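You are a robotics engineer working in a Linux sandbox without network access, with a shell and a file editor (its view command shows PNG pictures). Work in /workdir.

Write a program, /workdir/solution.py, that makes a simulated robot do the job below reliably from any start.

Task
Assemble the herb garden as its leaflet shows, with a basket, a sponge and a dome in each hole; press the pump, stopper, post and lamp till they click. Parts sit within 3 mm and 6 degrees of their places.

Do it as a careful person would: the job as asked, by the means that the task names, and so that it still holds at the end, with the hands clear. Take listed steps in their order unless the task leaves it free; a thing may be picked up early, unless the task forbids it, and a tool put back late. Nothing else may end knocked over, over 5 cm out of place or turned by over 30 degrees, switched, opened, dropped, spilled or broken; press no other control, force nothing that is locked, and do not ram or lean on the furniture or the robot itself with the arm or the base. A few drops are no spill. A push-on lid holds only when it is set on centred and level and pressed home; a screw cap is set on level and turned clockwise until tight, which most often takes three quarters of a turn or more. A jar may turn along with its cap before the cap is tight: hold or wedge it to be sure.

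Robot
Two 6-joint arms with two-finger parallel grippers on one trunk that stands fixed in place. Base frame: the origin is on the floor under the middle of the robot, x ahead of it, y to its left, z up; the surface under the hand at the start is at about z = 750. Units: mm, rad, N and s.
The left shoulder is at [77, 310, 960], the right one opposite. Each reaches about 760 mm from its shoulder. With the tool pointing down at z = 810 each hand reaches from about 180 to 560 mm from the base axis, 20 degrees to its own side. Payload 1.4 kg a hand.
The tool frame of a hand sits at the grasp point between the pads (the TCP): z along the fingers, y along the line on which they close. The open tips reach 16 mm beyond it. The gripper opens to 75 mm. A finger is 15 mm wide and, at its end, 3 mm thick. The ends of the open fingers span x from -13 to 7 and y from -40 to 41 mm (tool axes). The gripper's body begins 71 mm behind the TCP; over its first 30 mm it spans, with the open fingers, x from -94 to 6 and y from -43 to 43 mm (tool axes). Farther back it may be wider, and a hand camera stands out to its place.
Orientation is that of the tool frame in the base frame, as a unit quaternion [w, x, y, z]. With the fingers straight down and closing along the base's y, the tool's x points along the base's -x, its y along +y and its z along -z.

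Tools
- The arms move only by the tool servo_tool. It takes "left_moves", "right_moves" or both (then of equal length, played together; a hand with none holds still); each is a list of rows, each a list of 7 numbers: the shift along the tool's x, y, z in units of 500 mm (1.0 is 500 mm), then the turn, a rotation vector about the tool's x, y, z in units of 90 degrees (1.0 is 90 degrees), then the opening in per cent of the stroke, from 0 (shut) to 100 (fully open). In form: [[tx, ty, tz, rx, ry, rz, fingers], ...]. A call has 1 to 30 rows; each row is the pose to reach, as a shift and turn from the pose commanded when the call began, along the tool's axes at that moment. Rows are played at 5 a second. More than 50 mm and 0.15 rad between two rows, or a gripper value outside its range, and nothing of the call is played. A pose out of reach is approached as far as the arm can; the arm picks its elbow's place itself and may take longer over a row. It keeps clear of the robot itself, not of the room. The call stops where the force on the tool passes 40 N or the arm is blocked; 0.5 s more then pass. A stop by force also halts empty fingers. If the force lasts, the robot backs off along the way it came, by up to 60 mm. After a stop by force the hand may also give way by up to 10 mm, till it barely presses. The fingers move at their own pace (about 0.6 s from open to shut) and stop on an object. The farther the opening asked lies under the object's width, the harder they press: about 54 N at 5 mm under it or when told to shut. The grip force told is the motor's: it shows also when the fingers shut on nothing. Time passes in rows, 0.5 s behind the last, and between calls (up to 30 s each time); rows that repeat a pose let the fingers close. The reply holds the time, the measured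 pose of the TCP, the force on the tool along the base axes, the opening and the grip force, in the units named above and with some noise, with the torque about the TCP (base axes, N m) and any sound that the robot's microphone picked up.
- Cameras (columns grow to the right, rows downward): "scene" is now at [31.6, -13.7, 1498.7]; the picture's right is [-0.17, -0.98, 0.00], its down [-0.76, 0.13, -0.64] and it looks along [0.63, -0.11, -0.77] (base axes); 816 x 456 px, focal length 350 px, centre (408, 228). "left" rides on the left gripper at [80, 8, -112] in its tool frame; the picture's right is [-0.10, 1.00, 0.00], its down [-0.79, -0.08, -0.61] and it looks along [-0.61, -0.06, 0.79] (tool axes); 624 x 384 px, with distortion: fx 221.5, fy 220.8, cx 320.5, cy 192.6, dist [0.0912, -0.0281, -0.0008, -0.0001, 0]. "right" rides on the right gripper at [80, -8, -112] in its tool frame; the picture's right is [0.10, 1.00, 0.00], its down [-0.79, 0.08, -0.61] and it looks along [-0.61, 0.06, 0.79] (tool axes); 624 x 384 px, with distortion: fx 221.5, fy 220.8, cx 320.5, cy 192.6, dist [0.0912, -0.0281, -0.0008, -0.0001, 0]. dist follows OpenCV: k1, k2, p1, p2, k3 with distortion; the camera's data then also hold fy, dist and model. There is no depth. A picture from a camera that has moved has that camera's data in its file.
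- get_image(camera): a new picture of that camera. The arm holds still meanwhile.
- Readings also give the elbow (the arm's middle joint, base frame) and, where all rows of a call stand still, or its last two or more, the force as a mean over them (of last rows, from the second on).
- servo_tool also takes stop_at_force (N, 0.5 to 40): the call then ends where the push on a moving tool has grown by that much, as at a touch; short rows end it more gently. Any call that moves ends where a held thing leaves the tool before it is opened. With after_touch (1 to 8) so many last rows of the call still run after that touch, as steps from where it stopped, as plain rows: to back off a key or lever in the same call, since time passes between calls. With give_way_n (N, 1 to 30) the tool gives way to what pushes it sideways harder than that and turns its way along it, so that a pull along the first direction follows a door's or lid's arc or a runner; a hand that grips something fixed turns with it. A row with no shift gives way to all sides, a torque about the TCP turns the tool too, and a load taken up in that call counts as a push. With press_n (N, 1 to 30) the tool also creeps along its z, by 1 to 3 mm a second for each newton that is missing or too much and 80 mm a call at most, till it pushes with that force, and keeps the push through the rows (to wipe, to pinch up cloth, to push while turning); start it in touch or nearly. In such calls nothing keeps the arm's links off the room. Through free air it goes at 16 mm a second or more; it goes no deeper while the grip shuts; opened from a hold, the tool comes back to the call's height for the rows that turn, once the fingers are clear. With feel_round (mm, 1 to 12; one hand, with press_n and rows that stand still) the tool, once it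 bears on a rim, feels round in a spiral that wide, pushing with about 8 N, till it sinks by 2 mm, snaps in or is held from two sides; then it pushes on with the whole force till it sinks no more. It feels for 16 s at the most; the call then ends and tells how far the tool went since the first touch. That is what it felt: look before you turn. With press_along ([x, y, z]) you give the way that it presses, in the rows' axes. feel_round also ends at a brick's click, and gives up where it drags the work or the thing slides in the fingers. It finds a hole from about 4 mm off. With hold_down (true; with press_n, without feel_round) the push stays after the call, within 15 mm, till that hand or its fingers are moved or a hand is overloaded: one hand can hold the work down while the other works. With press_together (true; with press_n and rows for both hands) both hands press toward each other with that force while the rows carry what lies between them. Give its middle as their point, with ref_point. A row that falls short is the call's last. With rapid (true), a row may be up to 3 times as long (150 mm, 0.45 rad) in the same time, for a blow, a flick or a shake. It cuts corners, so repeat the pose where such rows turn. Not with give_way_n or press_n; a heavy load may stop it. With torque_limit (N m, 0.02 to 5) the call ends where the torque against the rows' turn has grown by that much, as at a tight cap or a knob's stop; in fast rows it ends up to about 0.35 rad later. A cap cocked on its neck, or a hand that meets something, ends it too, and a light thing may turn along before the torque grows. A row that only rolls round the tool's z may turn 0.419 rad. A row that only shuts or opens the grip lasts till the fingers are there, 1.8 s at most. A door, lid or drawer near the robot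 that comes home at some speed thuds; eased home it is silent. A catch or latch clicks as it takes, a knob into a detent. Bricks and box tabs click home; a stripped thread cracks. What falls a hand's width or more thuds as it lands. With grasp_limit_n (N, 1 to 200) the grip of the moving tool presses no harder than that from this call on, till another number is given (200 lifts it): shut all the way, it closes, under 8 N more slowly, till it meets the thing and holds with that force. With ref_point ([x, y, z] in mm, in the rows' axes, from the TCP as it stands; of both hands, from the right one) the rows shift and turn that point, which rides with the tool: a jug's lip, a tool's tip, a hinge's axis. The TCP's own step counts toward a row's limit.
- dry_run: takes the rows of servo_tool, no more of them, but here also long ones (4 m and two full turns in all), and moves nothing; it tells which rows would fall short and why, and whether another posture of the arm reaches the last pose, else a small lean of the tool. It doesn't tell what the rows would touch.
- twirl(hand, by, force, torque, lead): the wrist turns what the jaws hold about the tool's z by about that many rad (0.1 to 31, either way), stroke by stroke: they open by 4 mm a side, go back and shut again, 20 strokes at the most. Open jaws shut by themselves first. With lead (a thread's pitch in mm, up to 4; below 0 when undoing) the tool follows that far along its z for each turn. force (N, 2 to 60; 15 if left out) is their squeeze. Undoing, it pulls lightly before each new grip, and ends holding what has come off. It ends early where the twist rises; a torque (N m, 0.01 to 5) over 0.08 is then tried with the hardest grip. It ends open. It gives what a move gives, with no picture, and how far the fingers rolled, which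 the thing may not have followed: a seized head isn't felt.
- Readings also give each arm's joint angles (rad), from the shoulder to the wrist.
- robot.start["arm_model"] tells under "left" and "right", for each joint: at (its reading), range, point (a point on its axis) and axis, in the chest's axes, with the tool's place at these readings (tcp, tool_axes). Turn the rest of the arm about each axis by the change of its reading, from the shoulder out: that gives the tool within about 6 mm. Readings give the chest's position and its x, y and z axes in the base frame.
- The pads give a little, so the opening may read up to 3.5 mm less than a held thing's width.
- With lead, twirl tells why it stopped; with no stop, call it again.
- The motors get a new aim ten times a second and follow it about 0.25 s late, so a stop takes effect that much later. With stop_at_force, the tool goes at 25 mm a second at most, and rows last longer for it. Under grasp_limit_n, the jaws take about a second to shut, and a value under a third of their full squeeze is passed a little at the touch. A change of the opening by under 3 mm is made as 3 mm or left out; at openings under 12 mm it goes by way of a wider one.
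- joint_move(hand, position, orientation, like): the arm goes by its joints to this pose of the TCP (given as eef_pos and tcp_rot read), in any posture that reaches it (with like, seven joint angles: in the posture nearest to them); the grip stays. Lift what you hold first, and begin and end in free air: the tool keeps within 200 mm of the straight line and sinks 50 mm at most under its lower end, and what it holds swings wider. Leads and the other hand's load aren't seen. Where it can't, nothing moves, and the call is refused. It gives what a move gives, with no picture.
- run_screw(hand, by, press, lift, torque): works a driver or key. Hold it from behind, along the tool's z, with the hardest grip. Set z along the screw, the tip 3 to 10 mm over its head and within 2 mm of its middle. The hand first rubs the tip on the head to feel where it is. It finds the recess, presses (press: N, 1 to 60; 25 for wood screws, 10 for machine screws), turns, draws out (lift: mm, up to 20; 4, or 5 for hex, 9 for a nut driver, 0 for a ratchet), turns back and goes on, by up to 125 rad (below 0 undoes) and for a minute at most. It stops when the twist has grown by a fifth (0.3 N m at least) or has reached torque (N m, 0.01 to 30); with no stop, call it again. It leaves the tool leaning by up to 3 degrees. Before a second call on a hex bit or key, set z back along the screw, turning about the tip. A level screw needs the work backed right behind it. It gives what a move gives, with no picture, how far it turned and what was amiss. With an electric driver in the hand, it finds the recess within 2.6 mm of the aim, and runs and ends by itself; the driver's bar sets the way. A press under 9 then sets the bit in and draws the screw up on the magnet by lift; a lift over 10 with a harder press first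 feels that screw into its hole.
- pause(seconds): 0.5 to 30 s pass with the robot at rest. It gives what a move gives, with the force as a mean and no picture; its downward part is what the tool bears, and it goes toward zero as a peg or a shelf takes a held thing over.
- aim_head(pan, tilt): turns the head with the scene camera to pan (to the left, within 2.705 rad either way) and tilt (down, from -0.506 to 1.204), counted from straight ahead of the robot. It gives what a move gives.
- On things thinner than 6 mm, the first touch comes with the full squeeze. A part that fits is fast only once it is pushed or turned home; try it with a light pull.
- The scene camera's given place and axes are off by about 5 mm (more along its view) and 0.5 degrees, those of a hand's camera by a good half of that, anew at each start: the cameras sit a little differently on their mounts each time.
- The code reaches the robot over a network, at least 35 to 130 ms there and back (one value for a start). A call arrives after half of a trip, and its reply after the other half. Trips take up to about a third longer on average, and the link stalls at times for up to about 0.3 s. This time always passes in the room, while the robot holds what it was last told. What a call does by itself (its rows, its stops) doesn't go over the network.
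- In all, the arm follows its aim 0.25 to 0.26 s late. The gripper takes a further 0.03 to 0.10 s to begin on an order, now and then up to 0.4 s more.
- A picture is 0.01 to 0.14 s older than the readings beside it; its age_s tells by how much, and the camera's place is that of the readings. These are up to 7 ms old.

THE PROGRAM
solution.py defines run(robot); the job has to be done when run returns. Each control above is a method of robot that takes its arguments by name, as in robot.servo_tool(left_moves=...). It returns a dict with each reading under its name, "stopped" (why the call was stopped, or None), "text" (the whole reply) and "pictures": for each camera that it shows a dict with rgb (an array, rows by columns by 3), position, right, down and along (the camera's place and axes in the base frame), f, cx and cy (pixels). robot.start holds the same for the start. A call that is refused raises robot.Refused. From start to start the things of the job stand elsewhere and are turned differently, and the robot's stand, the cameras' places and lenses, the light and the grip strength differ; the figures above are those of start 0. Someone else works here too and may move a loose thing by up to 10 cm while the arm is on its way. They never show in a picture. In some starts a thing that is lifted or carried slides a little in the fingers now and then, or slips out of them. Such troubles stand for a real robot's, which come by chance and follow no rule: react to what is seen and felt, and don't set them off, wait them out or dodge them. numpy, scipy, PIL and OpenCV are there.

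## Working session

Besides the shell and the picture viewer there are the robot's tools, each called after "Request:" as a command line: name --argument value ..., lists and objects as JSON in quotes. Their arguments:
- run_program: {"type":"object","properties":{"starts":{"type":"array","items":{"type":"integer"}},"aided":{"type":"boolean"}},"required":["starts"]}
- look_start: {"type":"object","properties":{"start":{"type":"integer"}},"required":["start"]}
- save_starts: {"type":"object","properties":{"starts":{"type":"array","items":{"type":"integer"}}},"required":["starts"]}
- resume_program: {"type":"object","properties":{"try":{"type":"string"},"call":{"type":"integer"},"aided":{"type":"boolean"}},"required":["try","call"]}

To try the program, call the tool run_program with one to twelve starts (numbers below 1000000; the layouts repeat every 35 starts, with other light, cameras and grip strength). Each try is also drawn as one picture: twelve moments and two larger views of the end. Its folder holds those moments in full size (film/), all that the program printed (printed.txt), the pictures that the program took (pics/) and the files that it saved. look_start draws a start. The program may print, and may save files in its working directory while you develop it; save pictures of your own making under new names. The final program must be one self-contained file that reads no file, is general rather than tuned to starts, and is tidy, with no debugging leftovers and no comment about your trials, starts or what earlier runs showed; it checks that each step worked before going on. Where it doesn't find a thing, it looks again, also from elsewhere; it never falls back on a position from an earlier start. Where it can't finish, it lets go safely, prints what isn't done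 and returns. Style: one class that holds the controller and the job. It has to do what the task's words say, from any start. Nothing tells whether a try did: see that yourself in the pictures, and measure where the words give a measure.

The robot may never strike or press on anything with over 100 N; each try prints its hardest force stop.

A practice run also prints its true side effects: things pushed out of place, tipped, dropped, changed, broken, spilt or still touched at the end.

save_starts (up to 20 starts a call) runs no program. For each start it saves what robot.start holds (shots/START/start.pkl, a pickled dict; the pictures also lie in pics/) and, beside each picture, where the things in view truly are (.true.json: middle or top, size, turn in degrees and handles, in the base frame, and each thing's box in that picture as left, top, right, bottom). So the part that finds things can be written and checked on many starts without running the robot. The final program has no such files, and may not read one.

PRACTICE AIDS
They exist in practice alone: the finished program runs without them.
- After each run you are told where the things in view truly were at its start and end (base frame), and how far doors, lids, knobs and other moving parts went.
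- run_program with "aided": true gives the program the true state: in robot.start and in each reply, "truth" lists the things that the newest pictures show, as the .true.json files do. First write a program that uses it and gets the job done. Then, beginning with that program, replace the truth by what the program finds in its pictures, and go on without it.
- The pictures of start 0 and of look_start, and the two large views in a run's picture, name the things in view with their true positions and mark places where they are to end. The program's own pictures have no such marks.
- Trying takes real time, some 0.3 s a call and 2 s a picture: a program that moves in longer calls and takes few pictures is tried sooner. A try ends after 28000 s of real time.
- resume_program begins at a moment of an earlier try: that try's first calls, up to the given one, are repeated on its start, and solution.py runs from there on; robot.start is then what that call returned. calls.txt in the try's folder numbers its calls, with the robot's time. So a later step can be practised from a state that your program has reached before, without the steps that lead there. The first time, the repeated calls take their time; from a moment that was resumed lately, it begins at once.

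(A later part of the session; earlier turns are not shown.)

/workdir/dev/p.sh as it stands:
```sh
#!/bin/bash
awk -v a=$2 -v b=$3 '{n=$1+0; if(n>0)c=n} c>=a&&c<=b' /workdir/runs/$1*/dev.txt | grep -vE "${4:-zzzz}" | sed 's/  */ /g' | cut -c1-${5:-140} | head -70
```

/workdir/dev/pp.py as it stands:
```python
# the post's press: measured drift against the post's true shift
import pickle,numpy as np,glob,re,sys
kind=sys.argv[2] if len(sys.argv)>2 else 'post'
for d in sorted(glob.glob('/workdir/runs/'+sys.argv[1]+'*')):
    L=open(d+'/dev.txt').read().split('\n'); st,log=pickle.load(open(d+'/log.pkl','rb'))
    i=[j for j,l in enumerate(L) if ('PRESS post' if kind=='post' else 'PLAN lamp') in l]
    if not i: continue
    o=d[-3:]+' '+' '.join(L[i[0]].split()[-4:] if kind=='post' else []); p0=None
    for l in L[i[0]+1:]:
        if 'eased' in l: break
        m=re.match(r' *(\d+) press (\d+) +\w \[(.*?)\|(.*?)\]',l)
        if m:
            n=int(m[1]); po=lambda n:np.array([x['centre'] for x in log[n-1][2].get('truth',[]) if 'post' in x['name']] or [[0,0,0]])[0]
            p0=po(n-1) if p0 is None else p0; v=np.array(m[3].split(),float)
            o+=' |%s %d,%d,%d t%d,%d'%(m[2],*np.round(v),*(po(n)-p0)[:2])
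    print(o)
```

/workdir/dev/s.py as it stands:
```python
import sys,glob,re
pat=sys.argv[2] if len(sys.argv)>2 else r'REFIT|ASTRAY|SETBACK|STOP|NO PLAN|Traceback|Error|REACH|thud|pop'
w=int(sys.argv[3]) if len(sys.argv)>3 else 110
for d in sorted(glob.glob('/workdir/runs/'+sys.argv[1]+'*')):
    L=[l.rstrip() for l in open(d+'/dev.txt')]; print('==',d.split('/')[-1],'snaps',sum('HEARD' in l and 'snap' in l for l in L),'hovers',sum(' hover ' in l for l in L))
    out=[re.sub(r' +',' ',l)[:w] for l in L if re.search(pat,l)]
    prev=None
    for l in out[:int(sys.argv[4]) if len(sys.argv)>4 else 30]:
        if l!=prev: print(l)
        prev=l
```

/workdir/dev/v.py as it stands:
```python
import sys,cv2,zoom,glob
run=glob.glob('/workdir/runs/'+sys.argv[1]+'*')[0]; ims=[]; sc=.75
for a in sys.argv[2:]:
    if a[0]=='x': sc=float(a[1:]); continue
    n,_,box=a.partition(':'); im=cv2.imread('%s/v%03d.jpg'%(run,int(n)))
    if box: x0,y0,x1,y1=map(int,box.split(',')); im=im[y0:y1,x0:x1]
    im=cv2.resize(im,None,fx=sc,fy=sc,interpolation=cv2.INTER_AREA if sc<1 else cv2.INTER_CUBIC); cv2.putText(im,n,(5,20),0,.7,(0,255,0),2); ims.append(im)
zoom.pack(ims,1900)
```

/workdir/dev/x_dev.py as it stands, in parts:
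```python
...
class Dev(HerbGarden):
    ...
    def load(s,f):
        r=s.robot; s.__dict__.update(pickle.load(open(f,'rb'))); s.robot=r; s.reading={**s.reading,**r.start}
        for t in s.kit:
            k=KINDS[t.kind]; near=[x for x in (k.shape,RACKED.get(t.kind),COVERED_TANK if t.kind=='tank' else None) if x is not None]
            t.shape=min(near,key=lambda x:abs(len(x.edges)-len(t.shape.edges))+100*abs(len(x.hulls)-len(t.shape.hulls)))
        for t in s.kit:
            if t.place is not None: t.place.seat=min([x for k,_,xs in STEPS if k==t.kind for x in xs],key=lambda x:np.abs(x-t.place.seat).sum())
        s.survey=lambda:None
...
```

Request:
run_program --starts '[149,156,133,132,151,143,158,159,160,161,162,163]' --aided true

```text
start 149: the program ran to its end; ended at 805 s after 398 calls; force stops 0; side effects: none; picture: runs/024_start149/film.png
truly, at the start (base frame, mm): garden tank middle [427.0, -207.0, 798.0], turned -89.0 degrees; planting deck middle [292.0, -500.0, 787.0], turned -90.0 degrees; net basket middle [500.0, 221.0, 798.0], turned -90.0 degrees; seed sponge middle [428.0, 221.0, 802.0], turned -90.0 degrees; sprouting dome middle [352.0, 223.0, 792.0], turned -90.0 degrees; net basket middle [500.0, 150.0, 798.0], turned -90.0 degrees; seed sponge middle [428.0, 150.0, 802.0], turned -90.0 degrees; sprouting dome middle [352.0, 151.0, 792.0], turned -90.0 degrees; net basket middle [500.0, 79.0, 798.0], turned -90.0 degrees; seed sponge middle [428.0, 79.0, 802.0], turned -90.0 degrees; sprouting dome middle [352.0, 79.0, 792.0], turned -90.0 degrees; net basket middle [500.0, 8.0, 798.0], turned -90.0 degrees; seed sponge middle [428.0, 8.0, 802.0], turned -90.0 degrees; sprouting dome middle [352.0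, 6.0, 792.0], turned -90.0 degrees; water pump middle [270.0, 45.0, 795.0], turned -90.0 degrees; filler stopper middle [270.0, 155.0, 784.0], turned -90.0 degrees
truly, at the end (base frame, mm): garden tank middle [293.0, -167.0, 798.0], turned -92.0 degrees; planting deck middle [278.0, -167.0, 831.0], turned -92.0 degrees; net basket middle [310.0, -102.0, 811.0], turned -136.0 degrees; seed sponge middle [309.0, -103.0, 818.0], turned -138.0 degrees; sprouting dome middle [252.0, -100.0, 841.0], turned -59.0 degrees; net basket middle [251.0, -99.0, 811.0], turned -136.0 degrees; seed sponge middle [250.0, -99.0, 818.0], turned -135.0 degrees; sprouting dome middle [310.0, -102.0, 841.0], turned -119.0 degrees; net basket middle [247.0, -232.0, 811.0], turned -137.0 degrees; seed sponge middle [304.0, -235.0, 818.0], turned -119.0 degrees; sprouting dome middle [246.0, -233.0, 841.0], turned -31.0 degrees; net basket middle [305.0, -234.0, 811.0], turned -93.0 degrees; seed sponge middle [247.0, -232.0, 818.0], turned -142.0 degrees; sprouting dome middle [305.0, -233.0, 841.0], turned -167.0 degrees; filler stopper middle [236.0, -166.0, 825.0], turned -91.0 degrees; lamp post middle [360.0, -169.0, 916.0], turned -91.0 degrees

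start 156: the program ran to its end; ended at 828 s after 400 calls; force stops 0; side effects: none; picture: runs/024_start156/film.png
truly, at the start (base frame, mm): garden tank middle [417.0, -159.0, 798.0], turned -170.0 degrees; planting deck middle [290.0, -446.0, 787.0], turned -91.0 degrees; net basket middle [500.0, 271.0, 798.0], turned -90.0 degrees; seed sponge middle [428.0, 271.0, 802.0], turned -90.0 degrees; sprouting dome middle [352.0, 273.0, 792.0], turned -90.0 degrees; net basket middle [500.0, 200.0, 798.0], turned -90.0 degrees; seed sponge middle [428.0, 200.0, 802.0], turned -90.0 degrees; sprouting dome middle [352.0, 201.0, 792.0], turned -90.0 degrees; net basket middle [500.0, 129.0, 798.0], turned -90.0 degrees; seed sponge middle [428.0, 129.0, 802.0], turned -90.0 degrees; sprouting dome middle [352.0, 129.0, 792.0], turned -90.0 degrees; net basket middle [500.0, 58.0, 798.0], turned -90.0 degrees; seed sponge middle [428.0, 58.0, 802.0], turned -90.0 degrees; sprouting dome middle [352.0, 56.0, 792.0], turned -90.0 degrees; water pump middle [270.0, 95.0, 795.0], turned -90.0 degrees; filler stopper middle [270.0, 205.0, 784.0], turned -90.0 degrees
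truly, at the end (base frame, mm): garden tank middle [289.0, -111.0, 798.0], turned -89.0 degrees; planting deck middle [274.0, -112.0, 831.0], turned -89.0 degrees; net basket middle [303.0, -46.0, 811.0], turned -149.0 degrees; seed sponge middle [303.0, -44.0, 818.0], turned -149.0 degrees; sprouting dome middle [302.0, -44.0, 841.0], turned -86.0 degrees; net basket middle [245.0, -47.0, 811.0], turned -134.0 degrees; seed sponge middle [244.0, -46.0, 818.0], turned -133.0 degrees; sprouting dome middle [246.0, -47.0, 841.0], turned -90.0 degrees; net basket middle [245.0, -178.0, 811.0], turned -150.0 degrees; seed sponge middle [246.0, -178.0, 818.0], turned -132.0 degrees; sprouting dome middle [244.0, -177.0, 841.0], turned -118.0 degrees; net basket middle [304.0, -178.0, 811.0], turned -120.0 degrees; seed sponge middle [303.0, -177.0, 818.0], turned -102.0 degrees; sprouting dome middle [303.0, -179.0, 841.0], turned -130.0 degrees; filler stopper middle [232.0, -112.0, 825.0], turned -47.0 degrees; lamp post middle [357.0, -111.0, 916.0], turned -90.0 degrees

start 133: the program ran to its end; ended at 815 s after 403 calls; force stops 0; side effects: none; picture: runs/024_start133/film.png
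truly, at the start (base frame, mm): garden tank middle [411.0, -238.0, 798.0], turned 48.0 degrees; planting deck middle [298.0, -545.0, 787.0], turned -90.0 degrees; net basket middle [500.0, 171.0, 798.0], turned -90.0 degrees; seed sponge middle [428.0, 171.0, 802.0], turned -90.0 degrees; sprouting dome middle [352.0, 174.0, 792.0], turned -90.0 degrees; net basket middle [500.0, 100.0, 798.0], turned -90.0 degrees; seed sponge middle [428.0, 100.0, 802.0], turned -90.0 degrees; sprouting dome middle [352.0, 101.0, 792.0], turned -90.0 degrees; net basket middle [500.0, 29.0, 798.0], turned -90.0 degrees; seed sponge middle [428.0, 29.0, 802.0], turned -90.0 degrees; sprouting dome middle [352.0, 29.0, 792.0], turned -90.0 degrees; net basket middle [500.0, -42.0, 798.0], turned -90.0 degrees; seed sponge middle [428.0, -42.0, 802.0], turned -90.0 degrees; sprouting dome middle [352.0, -44.0, 792.0], turned -90.0 degrees; water pump middle [270.0, -5.0, 795.0], turned -90.0 degrees; filler stopper middle [270.0, 105.0, 784.0], turned -90.0 degrees
truly, at the end (base frame, mm): garden tank middle [292.0, -221.0, 798.0], turned -89.0 degrees; planting deck middle [277.0, -222.0, 831.0], turned -89.0 degrees; net basket middle [305.0, -155.0, 811.0], turned -136.0 degrees; seed sponge middle [305.0, -156.0, 818.0], turned -133.0 degrees; sprouting dome middle [304.0, -155.0, 841.0], turned -90.0 degrees; net basket middle [247.0, -156.0, 811.0], turned -126.0 degrees; seed sponge middle [247.0, -157.0, 818.0], turned -116.0 degrees; sprouting dome middle [249.0, -156.0, 841.0], turned -17.0 degrees; net basket middle [249.0, -289.0, 811.0], turned -135.0 degrees; seed sponge middle [307.0, -288.0, 818.0], turned -135.0 degrees; sprouting dome middle [249.0, -289.0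, 841.0], turned -72.0 degrees; net basket middle [308.0, -288.0, 811.0], turned -121.0 degrees; seed sponge middle [248.0, -290.0, 818.0], turned -35.0 degrees; sprouting dome middle [308.0, -289.0, 841.0], turned -151.0 degrees; filler stopper middle [235.0, -222.0, 825.0], turned -44.0 degrees; lamp post middle [360.0, -220.0, 916.0], turned -89.0 degrees

start 132: the program ran to its end; ended at 973 s after 461 calls; force stops 0; side effects: none; picture: runs/024_start132/film.png
truly, at the start (base frame, mm): garden tank middle [370.0, -188.0, 798.0], turned 32.0 degrees; planting deck middle [248.0, -495.0, 787.0], turned -90.0 degrees; net basket middle [450.0, 221.0, 798.0], turned -90.0 degrees; seed sponge middle [378.0, 221.0, 802.0], turned -90.0 degrees; sprouting dome middle [302.0, 224.0, 792.0], turned -90.0 degrees; net basket middle [450.0, 150.0, 798.0], turned -90.0 degrees; seed sponge middle [378.0, 150.0, 802.0], turned -90.0 degrees; sprouting dome middle [302.0, 151.0, 792.0], turned -90.0 degrees; net basket middle [450.0, 79.0, 798.0], turned -90.0 degrees; seed sponge middle [378.0, 79.0, 802.0], turned -90.0 degrees; sprouting dome middle [302.0, 79.0, 792.0], turned -90.0 degrees; net basket middle [450.0, 8.0, 798.0], turned -90.0 degrees; seed sponge middle [378.0, 8.0, 802.0], turned -90.0 degrees; sprouting dome middle [302.0, 6.0, 792.0], turned -90.0 degrees; water pump middle [220.0, 45.0, 795.0], turned -90.0 degrees; filler stopper middle [220.0, 155.0, 784.0], turned -90.0 degrees
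truly, at the end (base frame, mm): garden tank middle [289.0, -163.0, 798.0], turned -90.0 degrees; planting deck middle [274.0, -163.0, 831.0], turned -90.0 degrees; net basket middle [302.0, -96.0, 811.0], turned -148.0 degrees; seed sponge middle [303.0, -95.0, 818.0], turned -132.0 degrees; sprouting dome middle [303.0, -97.0, 841.0], turned -88.0 degrees; net basket middle [244.0, -96.0, 811.0], turned -136.0 degrees; seed sponge middle [245.0, -96.0, 818.0], turned -136.0 degrees; sprouting dome middle [245.0, -96.0, 841.0], turned -92.0 degrees; net basket middle [245.0, -229.0, 811.0], turned -133.0 degrees; seed sponge middle [246.0, -228.0, 818.0], turned -21.0 degrees; sprouting dome middle [303.0, -227.0, 841.0], turned -63.0 degrees; net basket middle [303.0, -228.0, 811.0], turned -106.0 degrees; seed sponge middle [303.0, -229.0, 818.0], turned -45.0 degrees; sprouting dome middle [246.0, -228.0, 841.0], turned -137.0 degrees; filler stopper middle [232.0, -163.0, 825.0], turned -44.0 degrees; lamp post middle [357.0, -162.0, 916.0], turned -89.0 degrees

start 151: the program ran to its end; ended at 896 s after 459 calls; force stops 0; side effects: none; picture: runs/024_start151/film.png
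truly, at the start (base frame, mm): garden tank middle [516.0, -179.0, 798.0], turned -90.0 degrees; planting deck middle [398.0, -495.0, 787.0], turned -90.0 degrees; net basket middle [600.0, 221.0, 798.0], turned -90.0 degrees; seed sponge middle [528.0, 221.0, 802.0], turned -90.0 degrees; sprouting dome middle [452.0, 223.0, 792.0], turned -90.0 degrees; net basket middle [600.0, 150.0, 798.0], turned -90.0 degrees; seed sponge middle [528.0, 150.0, 802.0], turned -90.0 degrees; sprouting dome middle [452.0, 151.0, 792.0], turned -90.0 degrees; net basket middle [600.0, 79.0, 798.0], turned -90.0 degrees; seed sponge middle [528.0, 79.0, 802.0], turned -90.0 degrees; sprouting dome middle [452.0, 79.0, 792.0], turned -90.0 degrees; net basket middle [600.0, 8.0, 798.0], turned -90.0 degrees; seed sponge middle [528.0, 8.0, 802.0], turned -90.0 degrees; sprouting dome middle [452.0, 6.0, 792.0], turned -90.0 degrees; water pump middle [370.0, 45.0, 795.0], turned -90.0 degrees; filler stopper middle [370.0, 155.0, 784.0], turned -90.0 degrees
truly, at the end (base frame, mm): garden tank middle [398.0, -173.0, 798.0], turned -91.0 degrees; planting deck middle [383.0, -173.0, 831.0], turned -91.0 degrees; net basket middle [412.0, -107.0, 811.0], turned -122.0 degrees; seed sponge middle [411.0, -108.0, 818.0], turned -121.0 degrees; sprouting dome middle [354.0, -106.0, 841.0], turned -61.0 degrees; net basket middle [354.0, -107.0, 811.0], turned -137.0 degrees; seed sponge middle [354.0, -107.0, 818.0], turned -136.0 degrees; sprouting dome middle [411.0, -106.0, 841.0], turned -121.0 degrees; net basket middle [352.0, -239.0, 811.0], turned -122.0 degrees; seed sponge middle [410.0, -239.0, 818.0], turned -120.0 degrees; sprouting dome middle [352.0, -239.0,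 841.0], turned -120.0 degrees; net basket middle [410.0, -239.0, 811.0], turned -122.0 degrees; seed sponge middle [352.0, -240.0, 818.0], turned -110.0 degrees; sprouting dome middle [412.0, -239.0, 841.0], turned -137.0 degrees; filler stopper middle [341.0, -173.0, 825.0], turned -122.0 degrees; lamp post middle [466.0, -173.0, 916.0], turned -91.0 degrees

start 143: the program ran to its end; ended at 849 s after 407 calls; force stops 0; side effects: none; picture: runs/024_start143/film.png
truly, at the start (base frame, mm): garden tank middle [509.0, -51.0, 798.0], turned -90.0 degrees; planting deck middle [398.0, -345.0, 787.0], turned -90.0 degrees; net basket middle [600.0, 371.0, 798.0], turned -90.0 degrees; seed sponge middle [528.0, 371.0, 802.0], turned -90.0 degrees; sprouting dome middle [452.0, 373.0, 792.0], turned -90.0 degrees; net basket middle [600.0, 300.0, 798.0], turned -90.0 degrees; seed sponge middle [528.0, 300.0, 802.0], turned -90.0 degrees; sprouting dome middle [452.0, 301.0, 792.0], turned -90.0 degrees; net basket middle [600.0, 229.0, 798.0], turned -90.0 degrees; seed sponge middle [528.0, 229.0, 802.0], turned -90.0 degrees; sprouting dome middle [452.0, 229.0, 792.0], turned -90.0 degrees; net basket middle [600.0, 158.0, 798.0], turned -90.0 degrees; seed sponge middle [528.0, 158.0, 802.0], turned -90.0 degrees; sprouting dome middle [452.0, 156.0, 792.0], turned -90.0 degrees; water pump middle [370.0, 195.0, 795.0], turned -90.0 degrees; filler stopper middle [370.0, 305.0, 784.0], turned -90.0 degrees
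truly, at the end (base frame, mm): garden tank middle [394.0, -22.0, 798.0], turned -92.0 degrees; planting deck middle [379.0, -22.0, 831.0], turned -92.0 degrees; net basket middle [411.0, 44.0, 811.0], turned -135.0 degrees; seed sponge middle [410.0, 43.0, 818.0], turned -137.0 degrees; sprouting dome middle [410.0, 44.0, 841.0], turned 71.0 degrees; net basket middle [352.0, 45.0, 811.0], turned -135.0 degrees; seed sponge middle [351.0, 45.0, 818.0], turned -135.0 degrees; sprouting dome middle [353.0, 46.0, 841.0], turned -90.0 degrees; net basket middle [405.0, -89.0, 811.0], turned -122.0 degrees; seed sponge middle [348.0, -87.0, 818.0], turned -136.0 degrees; sprouting dome middle [405.0, -87.0, 841.0], turned -120.0 degrees; net basket middle [347.0, -86.0, 811.0], turned -124.0 degrees; seed sponge middle [405.0, -89.0, 818.0], turned -122.0 degrees; sprouting dome middle [349.0, -86.0, 841.0], turned -60.0 degrees; filler stopper middle [337.0, -21.0, 825.0], turned -122.0 degrees; lamp post middle [461.0, -24.0, 916.0], turned -91.0 degrees

start 158: the program ran to its end; ended at 652 s after 308 calls; force stops 0; side effects: none; picture: runs/024_start158/film.png
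truly, at the start (base frame, mm): garden tank middle [461.0, -117.0, 798.0], turned -170.0 degrees; planting deck middle [348.0, -445.0, 787.0], turned -90.0 degrees; net basket middle [550.0, 271.0, 798.0], turned -90.0 degrees; seed sponge middle [478.0, 271.0, 802.0], turned -90.0 degrees; sprouting dome middle [402.0, 273.0, 792.0], turned -90.0 degrees; net basket middle [550.0, 200.0, 798.0], turned -90.0 degrees; seed sponge middle [478.0, 200.0, 802.0], turned -90.0 degrees; sprouting dome middle [402.0, 201.0, 792.0], turned -90.0 degrees; net basket middle [550.0, 129.0, 798.0], turned -90.0 degrees; seed sponge middle [478.0, 129.0, 802.0], turned -90.0 degrees; sprouting dome middle [402.0, 129.0, 792.0], turned -90.0 degrees; net basket middle [550.0, 58.0, 798.0], turned -90.0 degrees; seed sponge middle [478.0, 58.0, 802.0], turned -90.0 degrees; sprouting dome middle [402.0, 56.0, 792.0], turned -90.0 degrees; water pump middle [320.0, 95.0, 795.0], turned -90.0 degrees; filler stopper middle [320.0, 205.0, 784.0], turned -90.0 degrees
truly, at the end (base frame, mm): garden tank middle [346.0, -123.0, 798.0], turned -89.0 degrees; planting deck middle [330.0, -123.0, 831.0], turned -89.0 degrees; net basket middle [358.0, -56.0, 811.0], turned -136.0 degrees; seed sponge middle [359.0, -57.0, 818.0], turned -135.0 degrees; sprouting dome middle [402.0, 273.0, 792.0], turned -90.0 degrees; net basket middle [301.0, -57.0, 811.0], turned -134.0 degrees; seed sponge middle [300.0, -58.0, 818.0], turned -135.0 degrees; sprouting dome middle [401.0, 202.0, 792.0], turned -89.0 degrees; net basket middle [302.0, -189.0, 811.0], turned -136.0 degrees; seed sponge middle [428.0, 179.0, 804.0], turned 158.0 degrees; sprouting dome middle [402.0, 129.0, 792.0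], turned -90.0 degrees; net basket middle [361.0, -189.0, 811.0], turned -120.0 degrees; seed sponge middle [360.0, -190.0, 818.0], turned -120.0 degrees; sprouting dome middle [402.0, 56.0, 792.0], turned -90.0 degrees; filler stopper middle [288.0, -124.0, 825.0], turned -104.0 degrees; lamp post middle [548.0, -365.0, 865.0], turned -90.0 degrees
Not done: 1 x sponge, 4 x dome, 1 x post, 1 x lamp (the sponge is not where it was).

start 159: the program ran to its end; ended at 821 s after 392 calls; force stops 0; side effects: hg dome on the floor; picture: runs/024_start159/film.png
truly, at the start (base frame, mm): garden tank middle [430.0, -166.0, 798.0], turned -175.0 degrees; planting deck middle [298.0, -445.0, 787.0], turned -90.0 degrees; net basket middle [500.0, 271.0, 798.0], turned -90.0 degrees; seed sponge middle [428.0, 271.0, 802.0], turned -90.0 degrees; sprouting dome middle [352.0, 273.0, 792.0], turned -90.0 degrees; net basket middle [500.0, 200.0, 798.0], turned -90.0 degrees; seed sponge middle [428.0, 200.0, 802.0], turned -90.0 degrees; sprouting dome middle [352.0, 201.0, 792.0], turned -90.0 degrees; net basket middle [500.0, 129.0, 798.0], turned -90.0 degrees; seed sponge middle [428.0, 129.0, 802.0], turned -90.0 degrees; sprouting dome middle [352.0, 129.0, 792.0], turned -90.0 degrees; net basket middle [500.0, 58.0, 798.0], turned -90.0 degrees; seed sponge middle [428.0, 58.0, 802.0], turned -90.0 degrees; sprouting dome middle [352.0, 56.0, 792.0], turned -90.0 degrees; water pump middle [270.0, 95.0, 795.0], turned -90.0 degrees; filler stopper middle [270.0, 205.0, 784.0], turned -90.0 degrees
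truly, at the end (base frame, mm): 
Not done: 1 x dome, 1 x lamp (no dome can be taken to its seat).

start 160: the program ran to its end; ended at 871 s after 406 calls; force stops 0; side effects: none; picture: runs/024_start160/film.png
truly, at the start (base frame, mm): garden tank middle [446.0, -103.0, 798.0], turned -93.0 degrees; planting deck middle [298.0, -395.0, 787.0], turned -90.0 degrees; net basket middle [500.0, 321.0, 798.0], turned -90.0 degrees; seed sponge middle [428.0, 321.0, 802.0], turned -90.0 degrees; sprouting dome middle [352.0, 323.0, 792.0], turned -90.0 degrees; net basket middle [500.0, 250.0, 798.0], turned -90.0 degrees; seed sponge middle [428.0, 250.0, 802.0], turned -90.0 degrees; sprouting dome middle [352.0, 251.0, 792.0], turned -90.0 degrees; net basket middle [500.0, 179.0, 798.0], turned -90.0 degrees; seed sponge middle [428.0, 179.0, 802.0], turned -90.0 degrees; sprouting dome middle [352.0, 179.0, 792.0], turned -90.0 degrees; net basket middle [500.0, 108.0, 798.0], turned -90.0 degrees; seed sponge middle [428.0, 108.0, 802.0], turned -90.0 degrees; sprouting dome middle [352.0, 106.0, 792.0], turned -90.0 degrees; water pump middle [270.0, 145.0, 795.0], turned -90.0 degrees; filler stopper middle [270.0, 255.0, 784.0], turned -90.0 degrees
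truly, at the end (base frame, mm): garden tank middle [300.0, -70.0, 798.0], turned -91.0 degrees; planting deck middle [285.0, -70.0, 831.0], turned -91.0 degrees; net basket middle [316.0, -4.0, 811.0], turned -136.0 degrees; seed sponge middle [316.0, -4.0, 818.0], turned -135.0 degrees; sprouting dome middle [315.0, -3.0, 841.0], turned -167.0 degrees; net basket middle [257.0, -3.0, 811.0], turned 131.0 degrees; seed sponge middle [257.0, -3.0, 818.0], turned -149.0 degrees; sprouting dome middle [257.0, -2.0, 841.0], turned -91.0 degrees; net basket middle [313.0, -136.0, 811.0], turned -135.0 degrees; seed sponge middle [313.0, -137.0, 818.0], turned -137.0 degrees; sprouting dome middle [313.0, -135.0, 841.0], turned -135.0 degrees; net basket middle [255.0, -136.0, 811.0], turned -137.0 degrees; seed sponge middle [255.0, -136.0, 818.0], turned -120.0 degrees; sprouting dome middle [254.0, -134.0, 841.0], turned -61.0 degrees; filler stopper middle [243.0, -69.0, 825.0], turned -91.0 degrees; lamp post middle [368.0, -71.0, 916.0], turned -91.0 degrees

start 161: the program ran to its end; ended at 824 s after 389 calls; force stops 0; side effects: none; picture: runs/024_start161/film.png
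truly, at the start (base frame, mm): garden tank middle [507.0, -190.0, 798.0], turned 103.0 degrees; planting deck middle [348.0, -495.0, 787.0], turned -90.0 degrees; net basket middle [550.0, 221.0, 798.0], turned -90.0 degrees; seed sponge middle [478.0, 221.0, 802.0], turned -90.0 degrees; sprouting dome middle [402.0, 224.0, 792.0], turned -90.0 degrees; net basket middle [550.0, 150.0, 798.0], turned -90.0 degrees; seed sponge middle [478.0, 150.0, 802.0], turned -90.0 degrees; sprouting dome middle [402.0, 151.0, 792.0], turned -90.0 degrees; net basket middle [550.0, 79.0, 798.0], turned -90.0 degrees; seed sponge middle [478.0, 79.0, 802.0], turned -90.0 degrees; sprouting dome middle [402.0, 79.0, 792.0], turned -90.0 degrees; net basket middle [550.0, 8.0, 798.0], turned -90.0 degrees; seed sponge middle [478.0, 8.0, 802.0], turned -90.0 degrees; sprouting dome middle [402.0, 6.0, 792.0], turned -90.0 degrees; water pump middle [320.0, 45.0, 795.0], turned -90.0 degrees; filler stopper middle [320.0, 155.0, 784.0], turned -90.0 degrees
truly, at the end (base frame, mm): garden tank middle [350.0, -172.0, 798.0], turned -89.0 degrees; planting deck middle [336.0, -172.0, 831.0], turned -89.0 degrees; net basket middle [364.0, -105.0, 811.0], turned -135.0 degrees; seed sponge middle [362.0, -105.0, 818.0], turned -135.0 degrees; sprouting dome middle [362.0, -105.0, 841.0], turned -89.0 degrees; net basket middle [306.0, -106.0, 811.0], turned -136.0 degrees; seed sponge middle [306.0, -105.0, 818.0], turned -135.0 degrees; sprouting dome middle [305.0, -106.0, 841.0], turned -89.0 degrees; net basket middle [308.0, -238.0, 811.0], turned -117.0 degrees; seed sponge middle [307.0, -238.0, 818.0], turned -75.0 degrees; sprouting dome middle [365.0, -238.0, 841.0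], turned -119.0 degrees; net basket middle [365.0, -238.0, 811.0], turned -105.0 degrees; seed sponge middle [364.0, -238.0, 818.0], turned -104.0 degrees; sprouting dome middle [308.0, -238.0, 841.0], turned -133.0 degrees; filler stopper middle [294.0, -172.0, 825.0], turned -119.0 degrees; lamp post middle [417.0, -172.0, 916.0], turned -89.0 degrees

start 162: the program ran to its end; ended at 1142 s after 558 calls; force stops 0; side effects: none; picture: runs/024_start162/film.png
truly, at the start (base frame, mm): garden tank middle [422.0, -87.0, 798.0], turned -84.0 degrees; planting deck middle [298.0, -395.0, 787.0], turned -90.0 degrees; net basket middle [500.0, 321.0, 798.0], turned -90.0 degrees; seed sponge middle [428.0, 321.0, 802.0], turned -90.0 degrees; sprouting dome middle [352.0, 323.0, 792.0], turned -90.0 degrees; net basket middle [500.0, 250.0, 798.0], turned -90.0 degrees; seed sponge middle [428.0, 250.0, 802.0], turned -90.0 degrees; sprouting dome middle [352.0, 251.0, 792.0], turned -90.0 degrees; net basket middle [500.0, 179.0, 798.0], turned -90.0 degrees; seed sponge middle [428.0, 179.0, 802.0], turned -90.0 degrees; sprouting dome middle [352.0, 179.0, 792.0], turned -90.0 degrees; net basket middle [500.0, 108.0, 798.0], turned -90.0 degrees; seed sponge middle [428.0, 108.0, 802.0], turned -90.0 degrees; sprouting dome middle [352.0, 106.0, 792.0], turned -90.0 degrees; water pump middle [270.0, 145.0, 795.0], turned -90.0 degrees; filler stopper middle [270.0, 255.0, 784.0], turned -90.0 degrees
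truly, at the end (base frame, mm): garden tank middle [443.0, -99.0, 798.0], turned -141.0 degrees; planting deck middle [434.0, -87.0, 831.0], turned -140.0 degrees; net basket middle [504.0, -68.0, 811.0], turned -148.0 degrees; seed sponge middle [505.0, -68.0, 817.0], turned -156.0 degrees; sprouting dome middle [443.0, -138.0, 841.0], turned 48.0 degrees; net basket middle [467.0, -24.0, 811.0], turned 51.0 degrees; seed sponge middle [467.0, -25.0, 817.0], turned 70.0 degrees; sprouting dome middle [468.0, -23.0, 841.0], turned 165.0 degrees; seed sponge middle [513.0, -173.0, 767.0], turned 156.0 degrees; sprouting dome middle [498.0, -226.0, 768.0], turned 8.0 degrees; net basket middle [366.0, -107.0, 811.0], turned 164.0 degrees; seed sponge middle [366.0, -108.0, 817.0], turned -177.0 degrees; sprouting dome middle [209.0, 58.0, 776.0], turned 106.0 degrees; filler stopper middle [407.0, -55.0, 825.0], turned -126.0 degrees; lamp post middle [486.0, -151.0, 916.0], turned -140.0 degrees; grow lamp head middle [458.0, -395.0, 788.0], turned -90.0 degrees
Not done: 2 x dome, 1 x lamp (the dome does not reach its seat in this grip).

start 163: the program ran to its end; ended at 837 s after 390 calls; force stops 0; side effects: none; picture: runs/024_start163/film.png
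truly, at the start (base frame, mm): garden tank middle [410.0, -127.0, 798.0], turned -12.0 degrees; planting deck middle [284.0, -399.0, 787.0], turned -90.0 degrees; net basket middle [500.0, 321.0, 798.0], turned -90.0 degrees; seed sponge middle [428.0, 321.0, 802.0], turned -90.0 degrees; sprouting dome middle [352.0, 323.0, 792.0], turned -90.0 degrees; net basket middle [500.0, 250.0, 798.0], turned -90.0 degrees; seed sponge middle [428.0, 250.0, 802.0], turned -90.0 degrees; sprouting dome middle [352.0, 251.0, 792.0], turned -90.0 degrees; net basket middle [500.0, 179.0, 798.0], turned -90.0 degrees; seed sponge middle [428.0, 179.0, 802.0], turned -90.0 degrees; sprouting dome middle [352.0, 179.0, 792.0], turned -90.0 degrees; net basket middle [500.0, 108.0, 798.0], turned -90.0 degrees; seed sponge middle [428.0, 108.0, 802.0], turned -90.0 degrees; sprouting dome middle [352.0, 106.0, 792.0], turned -90.0 degrees; water pump middle [270.0, 145.0, 795.0], turned -90.0 degrees; filler stopper middle [270.0, 255.0, 784.0], turned -90.0 degrees
truly, at the end (base frame, mm): garden tank middle [297.0, -69.0, 798.0], turned -90.0 degrees; planting deck middle [281.0, -69.0, 831.0], turned -90.0 degrees; net basket middle [310.0, -3.0, 811.0], turned -136.0 degrees; seed sponge middle [309.0, -2.0, 818.0], turned -136.0 degrees; sprouting dome middle [309.0, -2.0, 841.0], turned 148.0 degrees; net basket middle [252.0, -3.0, 811.0], turned -61.0 degrees; seed sponge middle [251.0, -2.0, 818.0], turned -137.0 degrees; sprouting dome middle [251.0, -3.0, 841.0], turned -89.0 degrees; net basket middle [310.0, -134.0, 811.0], turned -136.0 degrees; seed sponge middle [252.0, -135.0, 818.0], turned -136.0 degrees; sprouting dome middle [310.0, -133.0, 841.0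], turned -120.0 degrees; net basket middle [253.0, -135.0, 811.0], turned -119.0 degrees; seed sponge middle [310.0, -135.0, 818.0], turned -106.0 degrees; sprouting dome middle [251.0, -135.0, 841.0], turned -47.0 degrees; filler stopper middle [239.0, -69.0, 825.0], turned -90.0 degrees; lamp post middle [365.0, -68.0, 916.0], turned -90.0 degrees
```

```bash
cd /workdir/dev; python3 s.py 024 'SETBACK|STOP|REACH|ASTRAY|thud|pop|Error' 90 9; python3 pp.py 024 >/dev/null; for r in 159 162; do n=$(grep "PLAN post" ../runs/024_start$r/dev.txt | head -1 | awk '{print $1}'); ./p.sh 024_start$r $((n+10)) $((n+45)) 'slide|true|HEARD| look [lr]' 150 | head -24; done
```

```text
== 024_start132 snaps 4 hovers 27
 33 REACH can: row 3 (row 3: the arm would meet the robot's body; short by 9.0 mm and 0.0 
 33 SETBACK a pose is out of reach
== 024_start133 snaps 4 hovers 20
== 024_start143 snaps 4 hovers 19
== 024_start149 snaps 4 hovers 21
== 024_start151 snaps 4 hovers 27
== 024_start156 snaps 4 hovers 21
== 024_start158 snaps 2 hovers 10
253 STOP stopped in row 7 (left hand): the held thing left the tool; the commanded pose is
253 SETBACK the sponge slipped out of the fingers
273 SETBACK the fingers missed the sponge
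278 SETBACK the sponge is not where it was
282 SETBACK the sponge is not where it was
289 SETBACK the fingers missed the sponge
299 SETBACK the fingers missed the sponge
304 SETBACK the sponge is not where it was
== 024_start159 snaps 3 hovers 18
363 HEARD 'thud, thud'
368 ASTRAY
371 SETBACK the dome is not where it was
379 SETBACK no dome can be taken to its seat
381 SETBACK no dome can be taken to its seat
383 SETBACK no dome can be taken to its seat
385 SETBACK no dome can be taken to its seat
387 SETBACK no dome can be taken to its seat
389 SETBACK no dome can be taken to its seat
== 024_start160 snaps 4 hovers 21
 14 SETBACK the tank is not where it was
== 024_start161 snaps 4 hovers 19
== 024_start162 snaps 3 hovers 37
 60 STOP stopped in row 6 (right hand): the held thing left the tool; the commanded pose i
 60 SETBACK the deck slipped out of the fingers
311 HEARD 'thud, thud'
311 centred r [ -0.1 0.0 1.6 | 0.0 0.1 -0.0] F [-0.4 -0.9 -1. ] op 47.2 thud, thud ERR [-0
350 ASTRAY
352 ASTRAY
356 SETBACK the dome is not where it was
368 SETBACK the dome is not where it was
435 STOP stopped in row 12 (right hand): the arm was blocked (hand on something outside); 
== 024_start163 snaps 4 hovers 18
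 15 SETBACK the tank is not where it was
 68 STOP stopped in row 6 (right hand): the held thing left the tool; the commanded pose i
 68 SETBACK the deck slipped out of the fingers
347 look s [ -0.0 -0.6 -0.4 | 0.0 -0.0 0.0] held [ -0.0 0.0 0.0 | -0.0 -0.0 -0.0] 0.00 w[0.1 0.2 0.1] ta89 de97 po00 st97 do82 do89 do77 do93
351 look s [ 0.1 0.2 -0.2 | -0.0 0.0 -0.0] held [ -0.0 -0.0 -0.0 | 0.0 0.0 0.0] 0.13 w[ 0. -0. 0.] ta92 de97 po13 st97 do83 do81 do93
351 hover r [ -0.6 -0.3 -1.2 | 0.1 0.1 0.3] F [0.7 0.6 0.7] op 26.5 ERR [ 0.1 -0.3 0.3]
352 in 12 r [ 0.5 0.9 12.3 | 0.1 -0.1 0.1] F [0.5 0.6 1.9] op 26.5 ERR [-0.1 0.9 -0.2]
353 in 3 r [ 0.2 0.8 3.1 | 0.0 0.0 0.0] F [0.5 0.1 2.1] op 26.5 ERR [-0.3 0.9 -0.4]
354 press 4 r [ -0.9 1.7 1.5 | 0.2 0.1 0.1] F [ 0.3 -0.3 1.6] op 26.5 ERR [-1.2 1.5 -0. ]
355 press 10 r [ -2.4 2.1 0.3 | 0.3 0.4 0.2] F [0.6 0.3 8. ] op 26.5 ERR [-2.3 1.8 -1.2]
356 press 15 r [ -3.6 1.8 -0.7 | 0.3 0.6 0.2] F [-1.6 -1.6 13.7] op 26.5 ERR [-3.1 1.5 -1.2]
357 press 19 r [ -5.4 2.0 -1.0 | 0.3 0.9 0.3] F [ 1.2 0.1 17.2] op 26.5 ERR [-4.5 1.7 -1.5]
358 press 23 r [ -6.3 1.6 -2.8 | 0.2 1.1 0.4] F [-0.2 -0.9 19.6] op 26.5 ERR [-5.1 1.5 -3.3]
359 press 27 r [ -8.5 -0.2 -7.6 | -0.1 1.8 0.2] F [ 1.2 -0.5 21.3] op 26.5 snap ERR [-6.1 -0.8 -7.1]
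360 eased r [ 0.8 1.6 0.5 | 0.3 -0.2 -0.0] F [-1.4 -1.3 -2.1] op 26.5 ERR [0. 0.4 1. ]
366 look s [ 0.3 -0.2 0.3 | 0.0 0.0 0.0] ta97 de98 po45 st86 do74 do11 do78 do83
368 seated dome 0.24 -> 0.24 [ 0. -0. 0.] [0. 0. 0.] aside 0.4
368 ASTRAY
368 PLAN dome right at [ 304. -180.4 823.4] to [ 303.6 -180.5 823.6] yaw -16 -> -16 tilt 0 0 aside 0 0.1s
371 confirm dome 0.07
371 find dome none
 discover 0.2s
371 SETBACK the dome is not where it was
377 seated dome 0.24 -> 0.24 [-0. -0. 0.] [0. 0. 0.] aside 0.5
379 look s [ 0.1 -0.1 0.1 | 0.0 0.0 0.0] ta97 de97 po44 st88 do70 do73 do79 ba45 sp73
379 find dome 0.57 [ 601.2 -337.8 750. ] 0/0
 discover 0.4s
327 look s [ 0.7 -0.2 0.4 | 0.0 0.1 -0.0] held [ 0.0 -0.0 -0.0 | -0.0 -0.0 -0.0] 0.00 w[-0.3 0.3 0.1] ta96 de96 st99 do57 do01 do11 do93
334 look s [ 0.3 0.2 0.1 | -0.0 0.0 -0.0] held [ -0.0 0.0 0.0 | 0.0 -0.0 0.0] 0.00 w[-0.1 -0. 0.1] ta96 de97 st99 do56 do02 do12 do94
334 hover r [ 0.2 -0.4 1.1 | -0.0 -0.1 -0.0] F [-0.2 -0.2 -2.3] op 26.4 ERR [-0.4 -1.3 0.6]
335 in 12 r [ 0.1 0.1 13.9 | 0.1 0.0 -0.1] F [-0.3 0.3 1. ] op 26.4 ERR [-0.4 -1. -0.6]
336 in 3 r [ -0.0 0.4 4.7 | 0.1 -0.1 0.0] F [1.1 0.8 1.1] op 26.4 ERR [-0.7 -0.7 -0.8]
337 press 4 r [ -1.1 -0.4 1.8 | -0.0 0.3 -0.0] F [0.2 0.6 0.7] op 26.4 ERR [-1.2 -1.2 -0.7]
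338 press 10 r [ -1.8 0.0 0.3 | -0.0 0.4 -0.0] F [0.8 0. 7.8] op 26.4 ERR [-1.6 -0.8 -1.2]
339 press 15 r [ -3.4 -0.9 -0.6 | -0.2 0.7 0.1] F [ 0. 1.1 12.6] op 26.4 ERR [-1.8 -1.5 -1.1]
340 press 19 r [ -4.8 -1.2 -1.7 | -0.1 1.0 0.1] F [ 0.2 0.6 17. ] op 26.4 ERR [-3.8 -2. -2.3]
341 press 23 r [ -6.6 -1.7 -3.8 | -0.3 1.2 0.0] F [-0.2 0.8 20.2] op 26.4 snap ERR [-5.2 -2.2 -4.4]
342 eased r [ -0.1 0.0 0.6 | 0.1 0.0 -0.1] F [-1.1 -1.5 -1.6] op 26.4 ERR [-0.5 -1.1 0.1]
348 look s [ 0.2 -0.2 0.1 | 0.0 0.0 0.0] ta97 de97 po32 st99 do55 do07 do12 do84
350 seated dome 0.23 -> 0.23 [0. 0. 0.] [0. 0. 0.] aside 1.2
350 ASTRAY
352 seated dome 0.09 -> 0.09 [-0. -0. 0.] [0. 0. 0.] aside 0.9
352 ASTRAY
352 PLAN dome right at [313. -4.9 823.3] to [313.1 -5.8 823.2] yaw 44 -> 45 tilt 0 0 aside 0 0.1s
356 confirm dome 0.07
356 find dome none
 discover 0.2s
356 SETBACK the dome is not where it was
```

```bash
cd /workdir/dev; cat > tt.py <<'E'
# truth of some kinds per call, printed when it changes
import pickle,numpy as np,sys,glob
d=glob.glob('/workdir/runs/'+sys.argv[1]+'*')[0]; a,b=int(sys.argv[2]),int(sys.argv[3]); kinds=sys.argv[4].split(',')
st,log=pickle.load(open(d+'/log.pkl','rb')); prev=[]
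for i in range(a,b+1):
    n,k,c=log[i-1]; t=c.get('truth') or []
    now=[(x['name'].split()[-1][:2],*map(int,x['centre']),x['tilt']) for x in t if x['name'].split()[-1] in kinds]
    new=[x for x in now if not any(x[0]==y[0] and np.abs(np.subtract(x[1:],y[1:])).max()<2 for y in prev)]
    side=[s for s in('left','right') if s+'_moves' in k]
    print(i,k.get('camera') or '%s %d %s op %.0f F%s'%(side[0][0],len(k[side[0]+'_moves']),np.int32(c[side[0]+'_eef_pos']).tolist(),c[side[0]+'_opening'],np.int32(c[side[0]+'_force']).tolist()),c.get('heard') or '',*new)
    prev=now or prev
E
python3 tt.py 024_start159 357 366 dome,tank,post; python3 tt.py 024_start162 296 318 dome,tank,basket,sponge; ./p.sh 024_start162 290 314 'true' 150
```

```text
357 r 4 [353, -114, 951] op 26 F[1, 0, 17]  ('ta', 291, -116, 799, 0) ('do', 304, -49, 841, 0) ('do', 247, -50, 841, 0) ('do', 304, -182, 841, 0) ('do', 245, -181, 841, 0) ('po', 359, -117, 917, 0)
358 r 4 [352, -114, 949] op 26 F[0, 0, 19] 
359 r 4 [352, -115, 944] op 26 F[1, 0, 21] snap
360 r 15 [357, -114, 952] op 26 F[-1, -1, -2] 
361 r 3 [357, -114, 952] op 26 F[-2, -1, -2] 
362 r 2 [357, -114, 952] op 41 F[0, 0, 0]  ('do', 119, -607, 700, 109) ('do', 247, -182, 841, 0)
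363 r 10 [357, -113, 1040] op 41 F[-3, -3, -3] thud, thud
364 l 24 [153, 562, 1008] op 75 F[0, -4, -4] 
365 r 19 [148, -566, 1007] op 41 F[2, -3, 2] 
366 scene 
296 left  ('ta', 298, -69, 798, 0) ('ba', 313, -3, 811, 0) ('sp', 312, -3, 818, 0) ('do', 313, -2, 841, 0) ('ba', 254, -3, 811, 0) ('sp', 253, -3, 818, 0) ('do', 253, -3, 841, 0) ('ba', 313, -135, 811, 0) ('sp', 313, -135, 818, 0) ('do', 313, -134, 841, 0) ('ba', 255, -136, 811, 0) ('sp', 255, -135, 818, 0) ('do', 352, 106, 792, 0)
297 l 27 [146, 562, 1010] op 62 F[2, 2, 0] 
298 r 30 [351, 108, 851] op 70 F[1, 3, 0] 
299 r 7 [351, 108, 853] op 70 F[2, 2, 0] 
300 right 
301 r 7 [348, 110, 802] op 70 F[-2, -3, 1] 
302 r 2 [347, 110, 799] op 47 F[-2, -3, 1] 
303 r 5 [347, 109, 834] op 47 F[-2, -2, -3]  ('do', 351, 105, 826, 1)
304 right 
305 r 23 [251, -133, 881] op 47 F[0, 0, -1]  ('do', 255, -135, 876, 0)
306 right 
307 r 13 [251, -134, 865] op 47 F[0, 0, 0]  ('do', 256, -137, 861, 0)
308 r 12 [252, -133, 866] op 47 F[0, 0, 0]  ('do', 257, -135, 862, 0)
309 right 
310 r 3 [251, -132, 848] op 47 F[0, 0, 2]  ('ba', 312, -3, 837, 18) ('sp', 311, 0, 846, 15) ('do', 332, 10, 893, 54) ('ba', 259, -3, 818, 8) ('sp', 257, -2, 827, 10) ('do', 257, 5, 852, 25) ('ba', 323, -129, 850, 31) ('sp', 328, -128, 860, 28) ('do', 332, -130, 883, 17) ('ba', 259, -135, 818, 16) ('sp', 258, -135, 825, 12) ('do', 255, -136, 851, 3)
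311 r 12 [251, -133, 846] op 47 F[0, 0, -1] thud, thud ('ba', 310, -2, 811, 0) ('sp', 310, -2, 818, 0) ('do', 460, -166, 768, 180) ('ba', 253, -3, 811, 0) ('sp', 253, -4, 817, 0) ('do', 251, -4, 841, 0) ('ba', 452, -110, 766, 76) ('sp', 446, -106, 766, 76) ('do', 498, -225, 768, 0) ('ba', 253, -136, 811, 0) ('sp', 252, -136, 817, 0) ('do', 254, -137, 849, 3)
312 r 3 [251, -133, 846] op 47 F[-2, -2, 0] 
313 r 2 [251, -133, 846] op 62 F[-2, -1, 0]  ('do', 254, -137, 841, 0)
314 r 6 [252, -133, 892] op 62 F[-1, 0, -4] 
315 right 
316 r 24 [495, -315, 992] op 71 F[0, 0, 1] 
317 right 
318 r 10 [493, -316, 904] op 71 F[0, 0, 1] 
291 look l [ 0.1 0.4 0.0 | 0.0 -0.1 0.0] held [ 0.0 -0.0 -0.1 | 0.0 -0.1 0.0] 0.86 w[0.2 0.5 0. ] ta65 de77 po39 st95 do85 ba74 ba31 sp72
291 hover l [ -0.4 0.7 -1.2 | -0.0 -0.0 -0.0] F [ 2.3 -4. 0.5] op 46.9 ERR [-1.4 -0.8 -0.5]
292 in 2 l [ -0.0 0.2 4.3 | -0.1 0.0 0.1] F [0.1 0.4 2.1] op 46.9 ERR [-2. -1.4 -1. ]
292 centred l [ -0.0 0.2 4.3 | -0.1 0.0 0.1] F [0.1 0.4 2.1] op 46.9 ERR [-2. -1.4 -1. ]
296 look l [ -0.1 -0.6 -0.6 | 0.0 0.0 -0.0] ta72 de66 do90 ba71 sp70
296 seated dome 0.91 -> 0.91 [ 0. -0. 0.] [0. 0. 0.] aside 1.2
296 PLAN dome right at [354.3 102.1 774. ] to [ 254.3 -137.9 823.2] yaw 60 -> 30 tilt 12 12 aside 0 0.7s
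300 look r [ 1.1 -0.9 -1.8 | -0.8 -0.2 -0.2] ta98 de99
300 confirm dome 0.82
301 down r [ -0.7 0.8 0.3 | -0.1 0.0 0.0] F [-2.6 -3.2 1.6] op 70.0 
304 REFIT dome 0.70 -> 0.89 [ 0.5 0.0 0.9 | 0.0 -0.2 0.0]
304 look r [ 0.6 -0.5 -0.7 | -0.2 -0.0 -0.0] held [ -0.1 -0.1 0.1 | 0.0 0.0 -0.0] 0.86 w[ 0.8 -0.9 -1.1] ta98 de99 do86
306 look r [ -0.6 -0.4 1.1 | -0.2 -0.1 0.0] held [ -0.0 0.0 0.0 | 0.0 -0.1 0.0] 0.72 w[-0.5 -0.8 1. ] ta79 de48 st94 do87 do71 ba68
309 look r [ -0.0 0.0 -0.1 | 0.0 -0.1 -0.1] held [ -0.0 -0.0 -0.1 | 0.0 -0.1 -0.0] 0.73 w[0.2 0. 0.2] ta81 de44 st91 do90 do18 do72 ba22
309 hover r [ 0.7 0.8 -0.0 | 0.3 -0.3 -0.0] F [ 0.8 0.1 -0.4] op 46.9 ERR [-2.3 0.5 0.7]
310 in 2 r [ -0.1 1.5 3.5 | 0.2 -0.1 0.1] F [ 0. -0.6 2.2] op 47.2 ERR [-1.1 2.2 -6.8]
311 HEARD 'thud, thud'
311 centred r [ -0.1 0.0 1.6 | 0.0 0.1 -0.0] F [-0.4 -0.9 -1. ] op 47.2 thud, thud ERR [-0. 1.8 -6.7]
```

```bash
cd /workdir/dev; python3 - <<'E'
import pickle,numpy as np
for r,cs in (('024_start162',(309,310,311)),('024_start159',(361,362)),('023_start156',(357,))):
    st,log=pickle.load(open('/workdir/runs/%s/log.pkl'%r,'rb'))
    for i in cs:
        t=log[i-1][2]['truth']
        print(r,i,log[i-1][2].get('time_s'),[(x['name'].split()[-1][:2],*map(int,x['centre']),x['tilt'],int(x['yaw'])) for x in t])
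print(t[4])
E
python3 v.py 024_start162 306 309 315 x0.7
```

```text
024_start162 309 None [('ta', 298, -69, 798, 0, -90), ('de', 284, -70, 831, 0, -89), ('ba', 313, -3, 811, 0, -136), ('sp', 312, -3, 818, 0, -136), ('do', 313, -2, 841, 0, -137), ('ba', 254, -3, 811, 0, 133), ('sp', 253, -3, 818, 0, -151), ('do', 253, -3, 841, 0, -93), ('ba', 313, -135, 811, 0, -134), ('sp', 313, -135, 818, 0, -138), ('do', 313, -134, 841, 0, -134), ('ba', 255, -136, 811, 0, -136), ('sp', 255, -135, 818, 0, -118), ('do', 257, -135, 862, 0, -120), ('pu', 283, -69, 777, 0, -89), ('st', 242, -70, 825, 0, -75)]
024_start162 310 635.9 [('ta', 298, -69, 798, 0, -90), ('de', 285, -70, 836, 4, -91), ('ba', 312, -3, 837, 18, -121), ('sp', 311, 0, 846, 15, -118), ('do', 332, 10, 893, 54, -129), ('ba', 259, -3, 818, 8, 115), ('sp', 257, -2, 827, 10, 163), ('do', 257, 5, 852, 25, -113), ('ba', 323, -129, 850, 31, -119), ('sp', 328, -128, 860, 28, -141), ('do', 332, -130, 883, 17, -134), ('ba', 259, -135, 818, 16, -141), ('sp', 258, -135, 825, 12, -124), ('do', 255, -136, 851, 3, -124), ('pu', 283, -69, 777, 0, -89), ('st', 243, -69, 827, 4, -76)]
024_start162 311 639.0 [('ta', 298, -69, 798, 0, -90), ('de', 283, -69, 831, 0, -90), ('ba', 310, -2, 811, 0, -103), ('sp', 310, -2, 818, 0, -94), ('do', 460, -166, 768, 180, 22), ('ba', 253, -3, 811, 0, 114), ('sp', 253, -4, 817, 0, 145), ('do', 251, -4, 841, 0, -112), ('ba', 452, -110, 766, 76, -133), ('sp', 446, -106, 766, 76, -130), ('do', 498, -225, 768, 0, 8), ('ba', 253, -136, 811, 0, -141), ('sp', 252, -136, 817, 0, -126), ('do', 254, -137, 849, 3, -124), ('pu', 283, -69, 777, 0, -89), ('st', 241, -69, 825, 0, -75)]
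024_start159 361 746.5 [('ta', 291, -116, 799, 0, -91), ('de', 276, -116, 832, 0, -90), ('ba', 305, -51, 811, 0, -136), ('sp', 305, -51, 818, 0, -134), ('do', 304, -49, 841, 0, -1), ('ba', 247, -50, 811, 0, -137), ('sp', 247, -51, 818, 0, -136), ('do', 248, -50, 841, 0, -90), ('ba', 245, -182, 811, 0, -149), ('sp', 305, -183, 818, 0, -135), ('do', 305, -182, 841, 0, -120), ('ba', 305, -183, 811, 0, -121), ('sp', 246, -182, 818, 0, -135), ('do', 245, -181, 841, 0, -123), ('st', 234, -116, 826, 0, -60), ('po', 359, -116, 916, 0, -90)]
024_start159 362 747.6 [('ta', 291, -116, 798, 0, -91), ('de', 276, -116, 831, 0, -91), ('ba', 305, -50, 811, 0, -136), ('sp', 305, -51, 818, 0, -134), ('do', 304, -49, 841, 0, 0), ('ba', 248, -50, 811, 0, -137), ('sp', 248, -51, 818, 0, -135), ('do', 247, -50, 841, 0, -90), ('ba', 247, -182, 811, 0, -150), ('sp', 304, -183, 818, 0, -29), ('do', 119, -607, 700, 109, -13), ('ba', 304, -183, 811, 0, -73), ('sp', 248, -181, 818, 0, -135), ('do', 247, -182, 841, 0, -121), ('st', 234, -116, 825, 0, -60), ('po', 358, -116, 916, 0, -90)]
023_start156 357 742.0 [('ta', 291, -113, 799, 1, -89), ('de', 276, -114, 832, 1, -89), ('ba', 304, -47, 811, 1, -149), ('sp', 303, -47, 818, 1, -149), ('do', 248, -48, 842, 1, -42), ('ba', 246, -48, 812, 1, -135), ('sp', 245, -48, 818, 1, -136), ('do', 306, -47, 841, 1, -133), ('ba', 249, -180, 812, 1, -148), ('sp', 248, -179, 818, 1, -133), ('do', 248, -181, 842, 1, -13), ('ba', 306, -179, 811, 1, -151), ('sp', 304, -180, 818, 1, -103), ('do', 306, -180, 841, 1, -129), ('st', 234, -114, 826, 1, -44), ('po', 360, -110, 917, 1, -89)]
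{'name': 'sprouting dome', 'centre': [248.0, -48.0, 842.0], 'size': [48.0, 48.0, 36.0], 'yaw': -42.0, 'tilt': 1, 'foot_top_z': [824.0, 860.0]}
```

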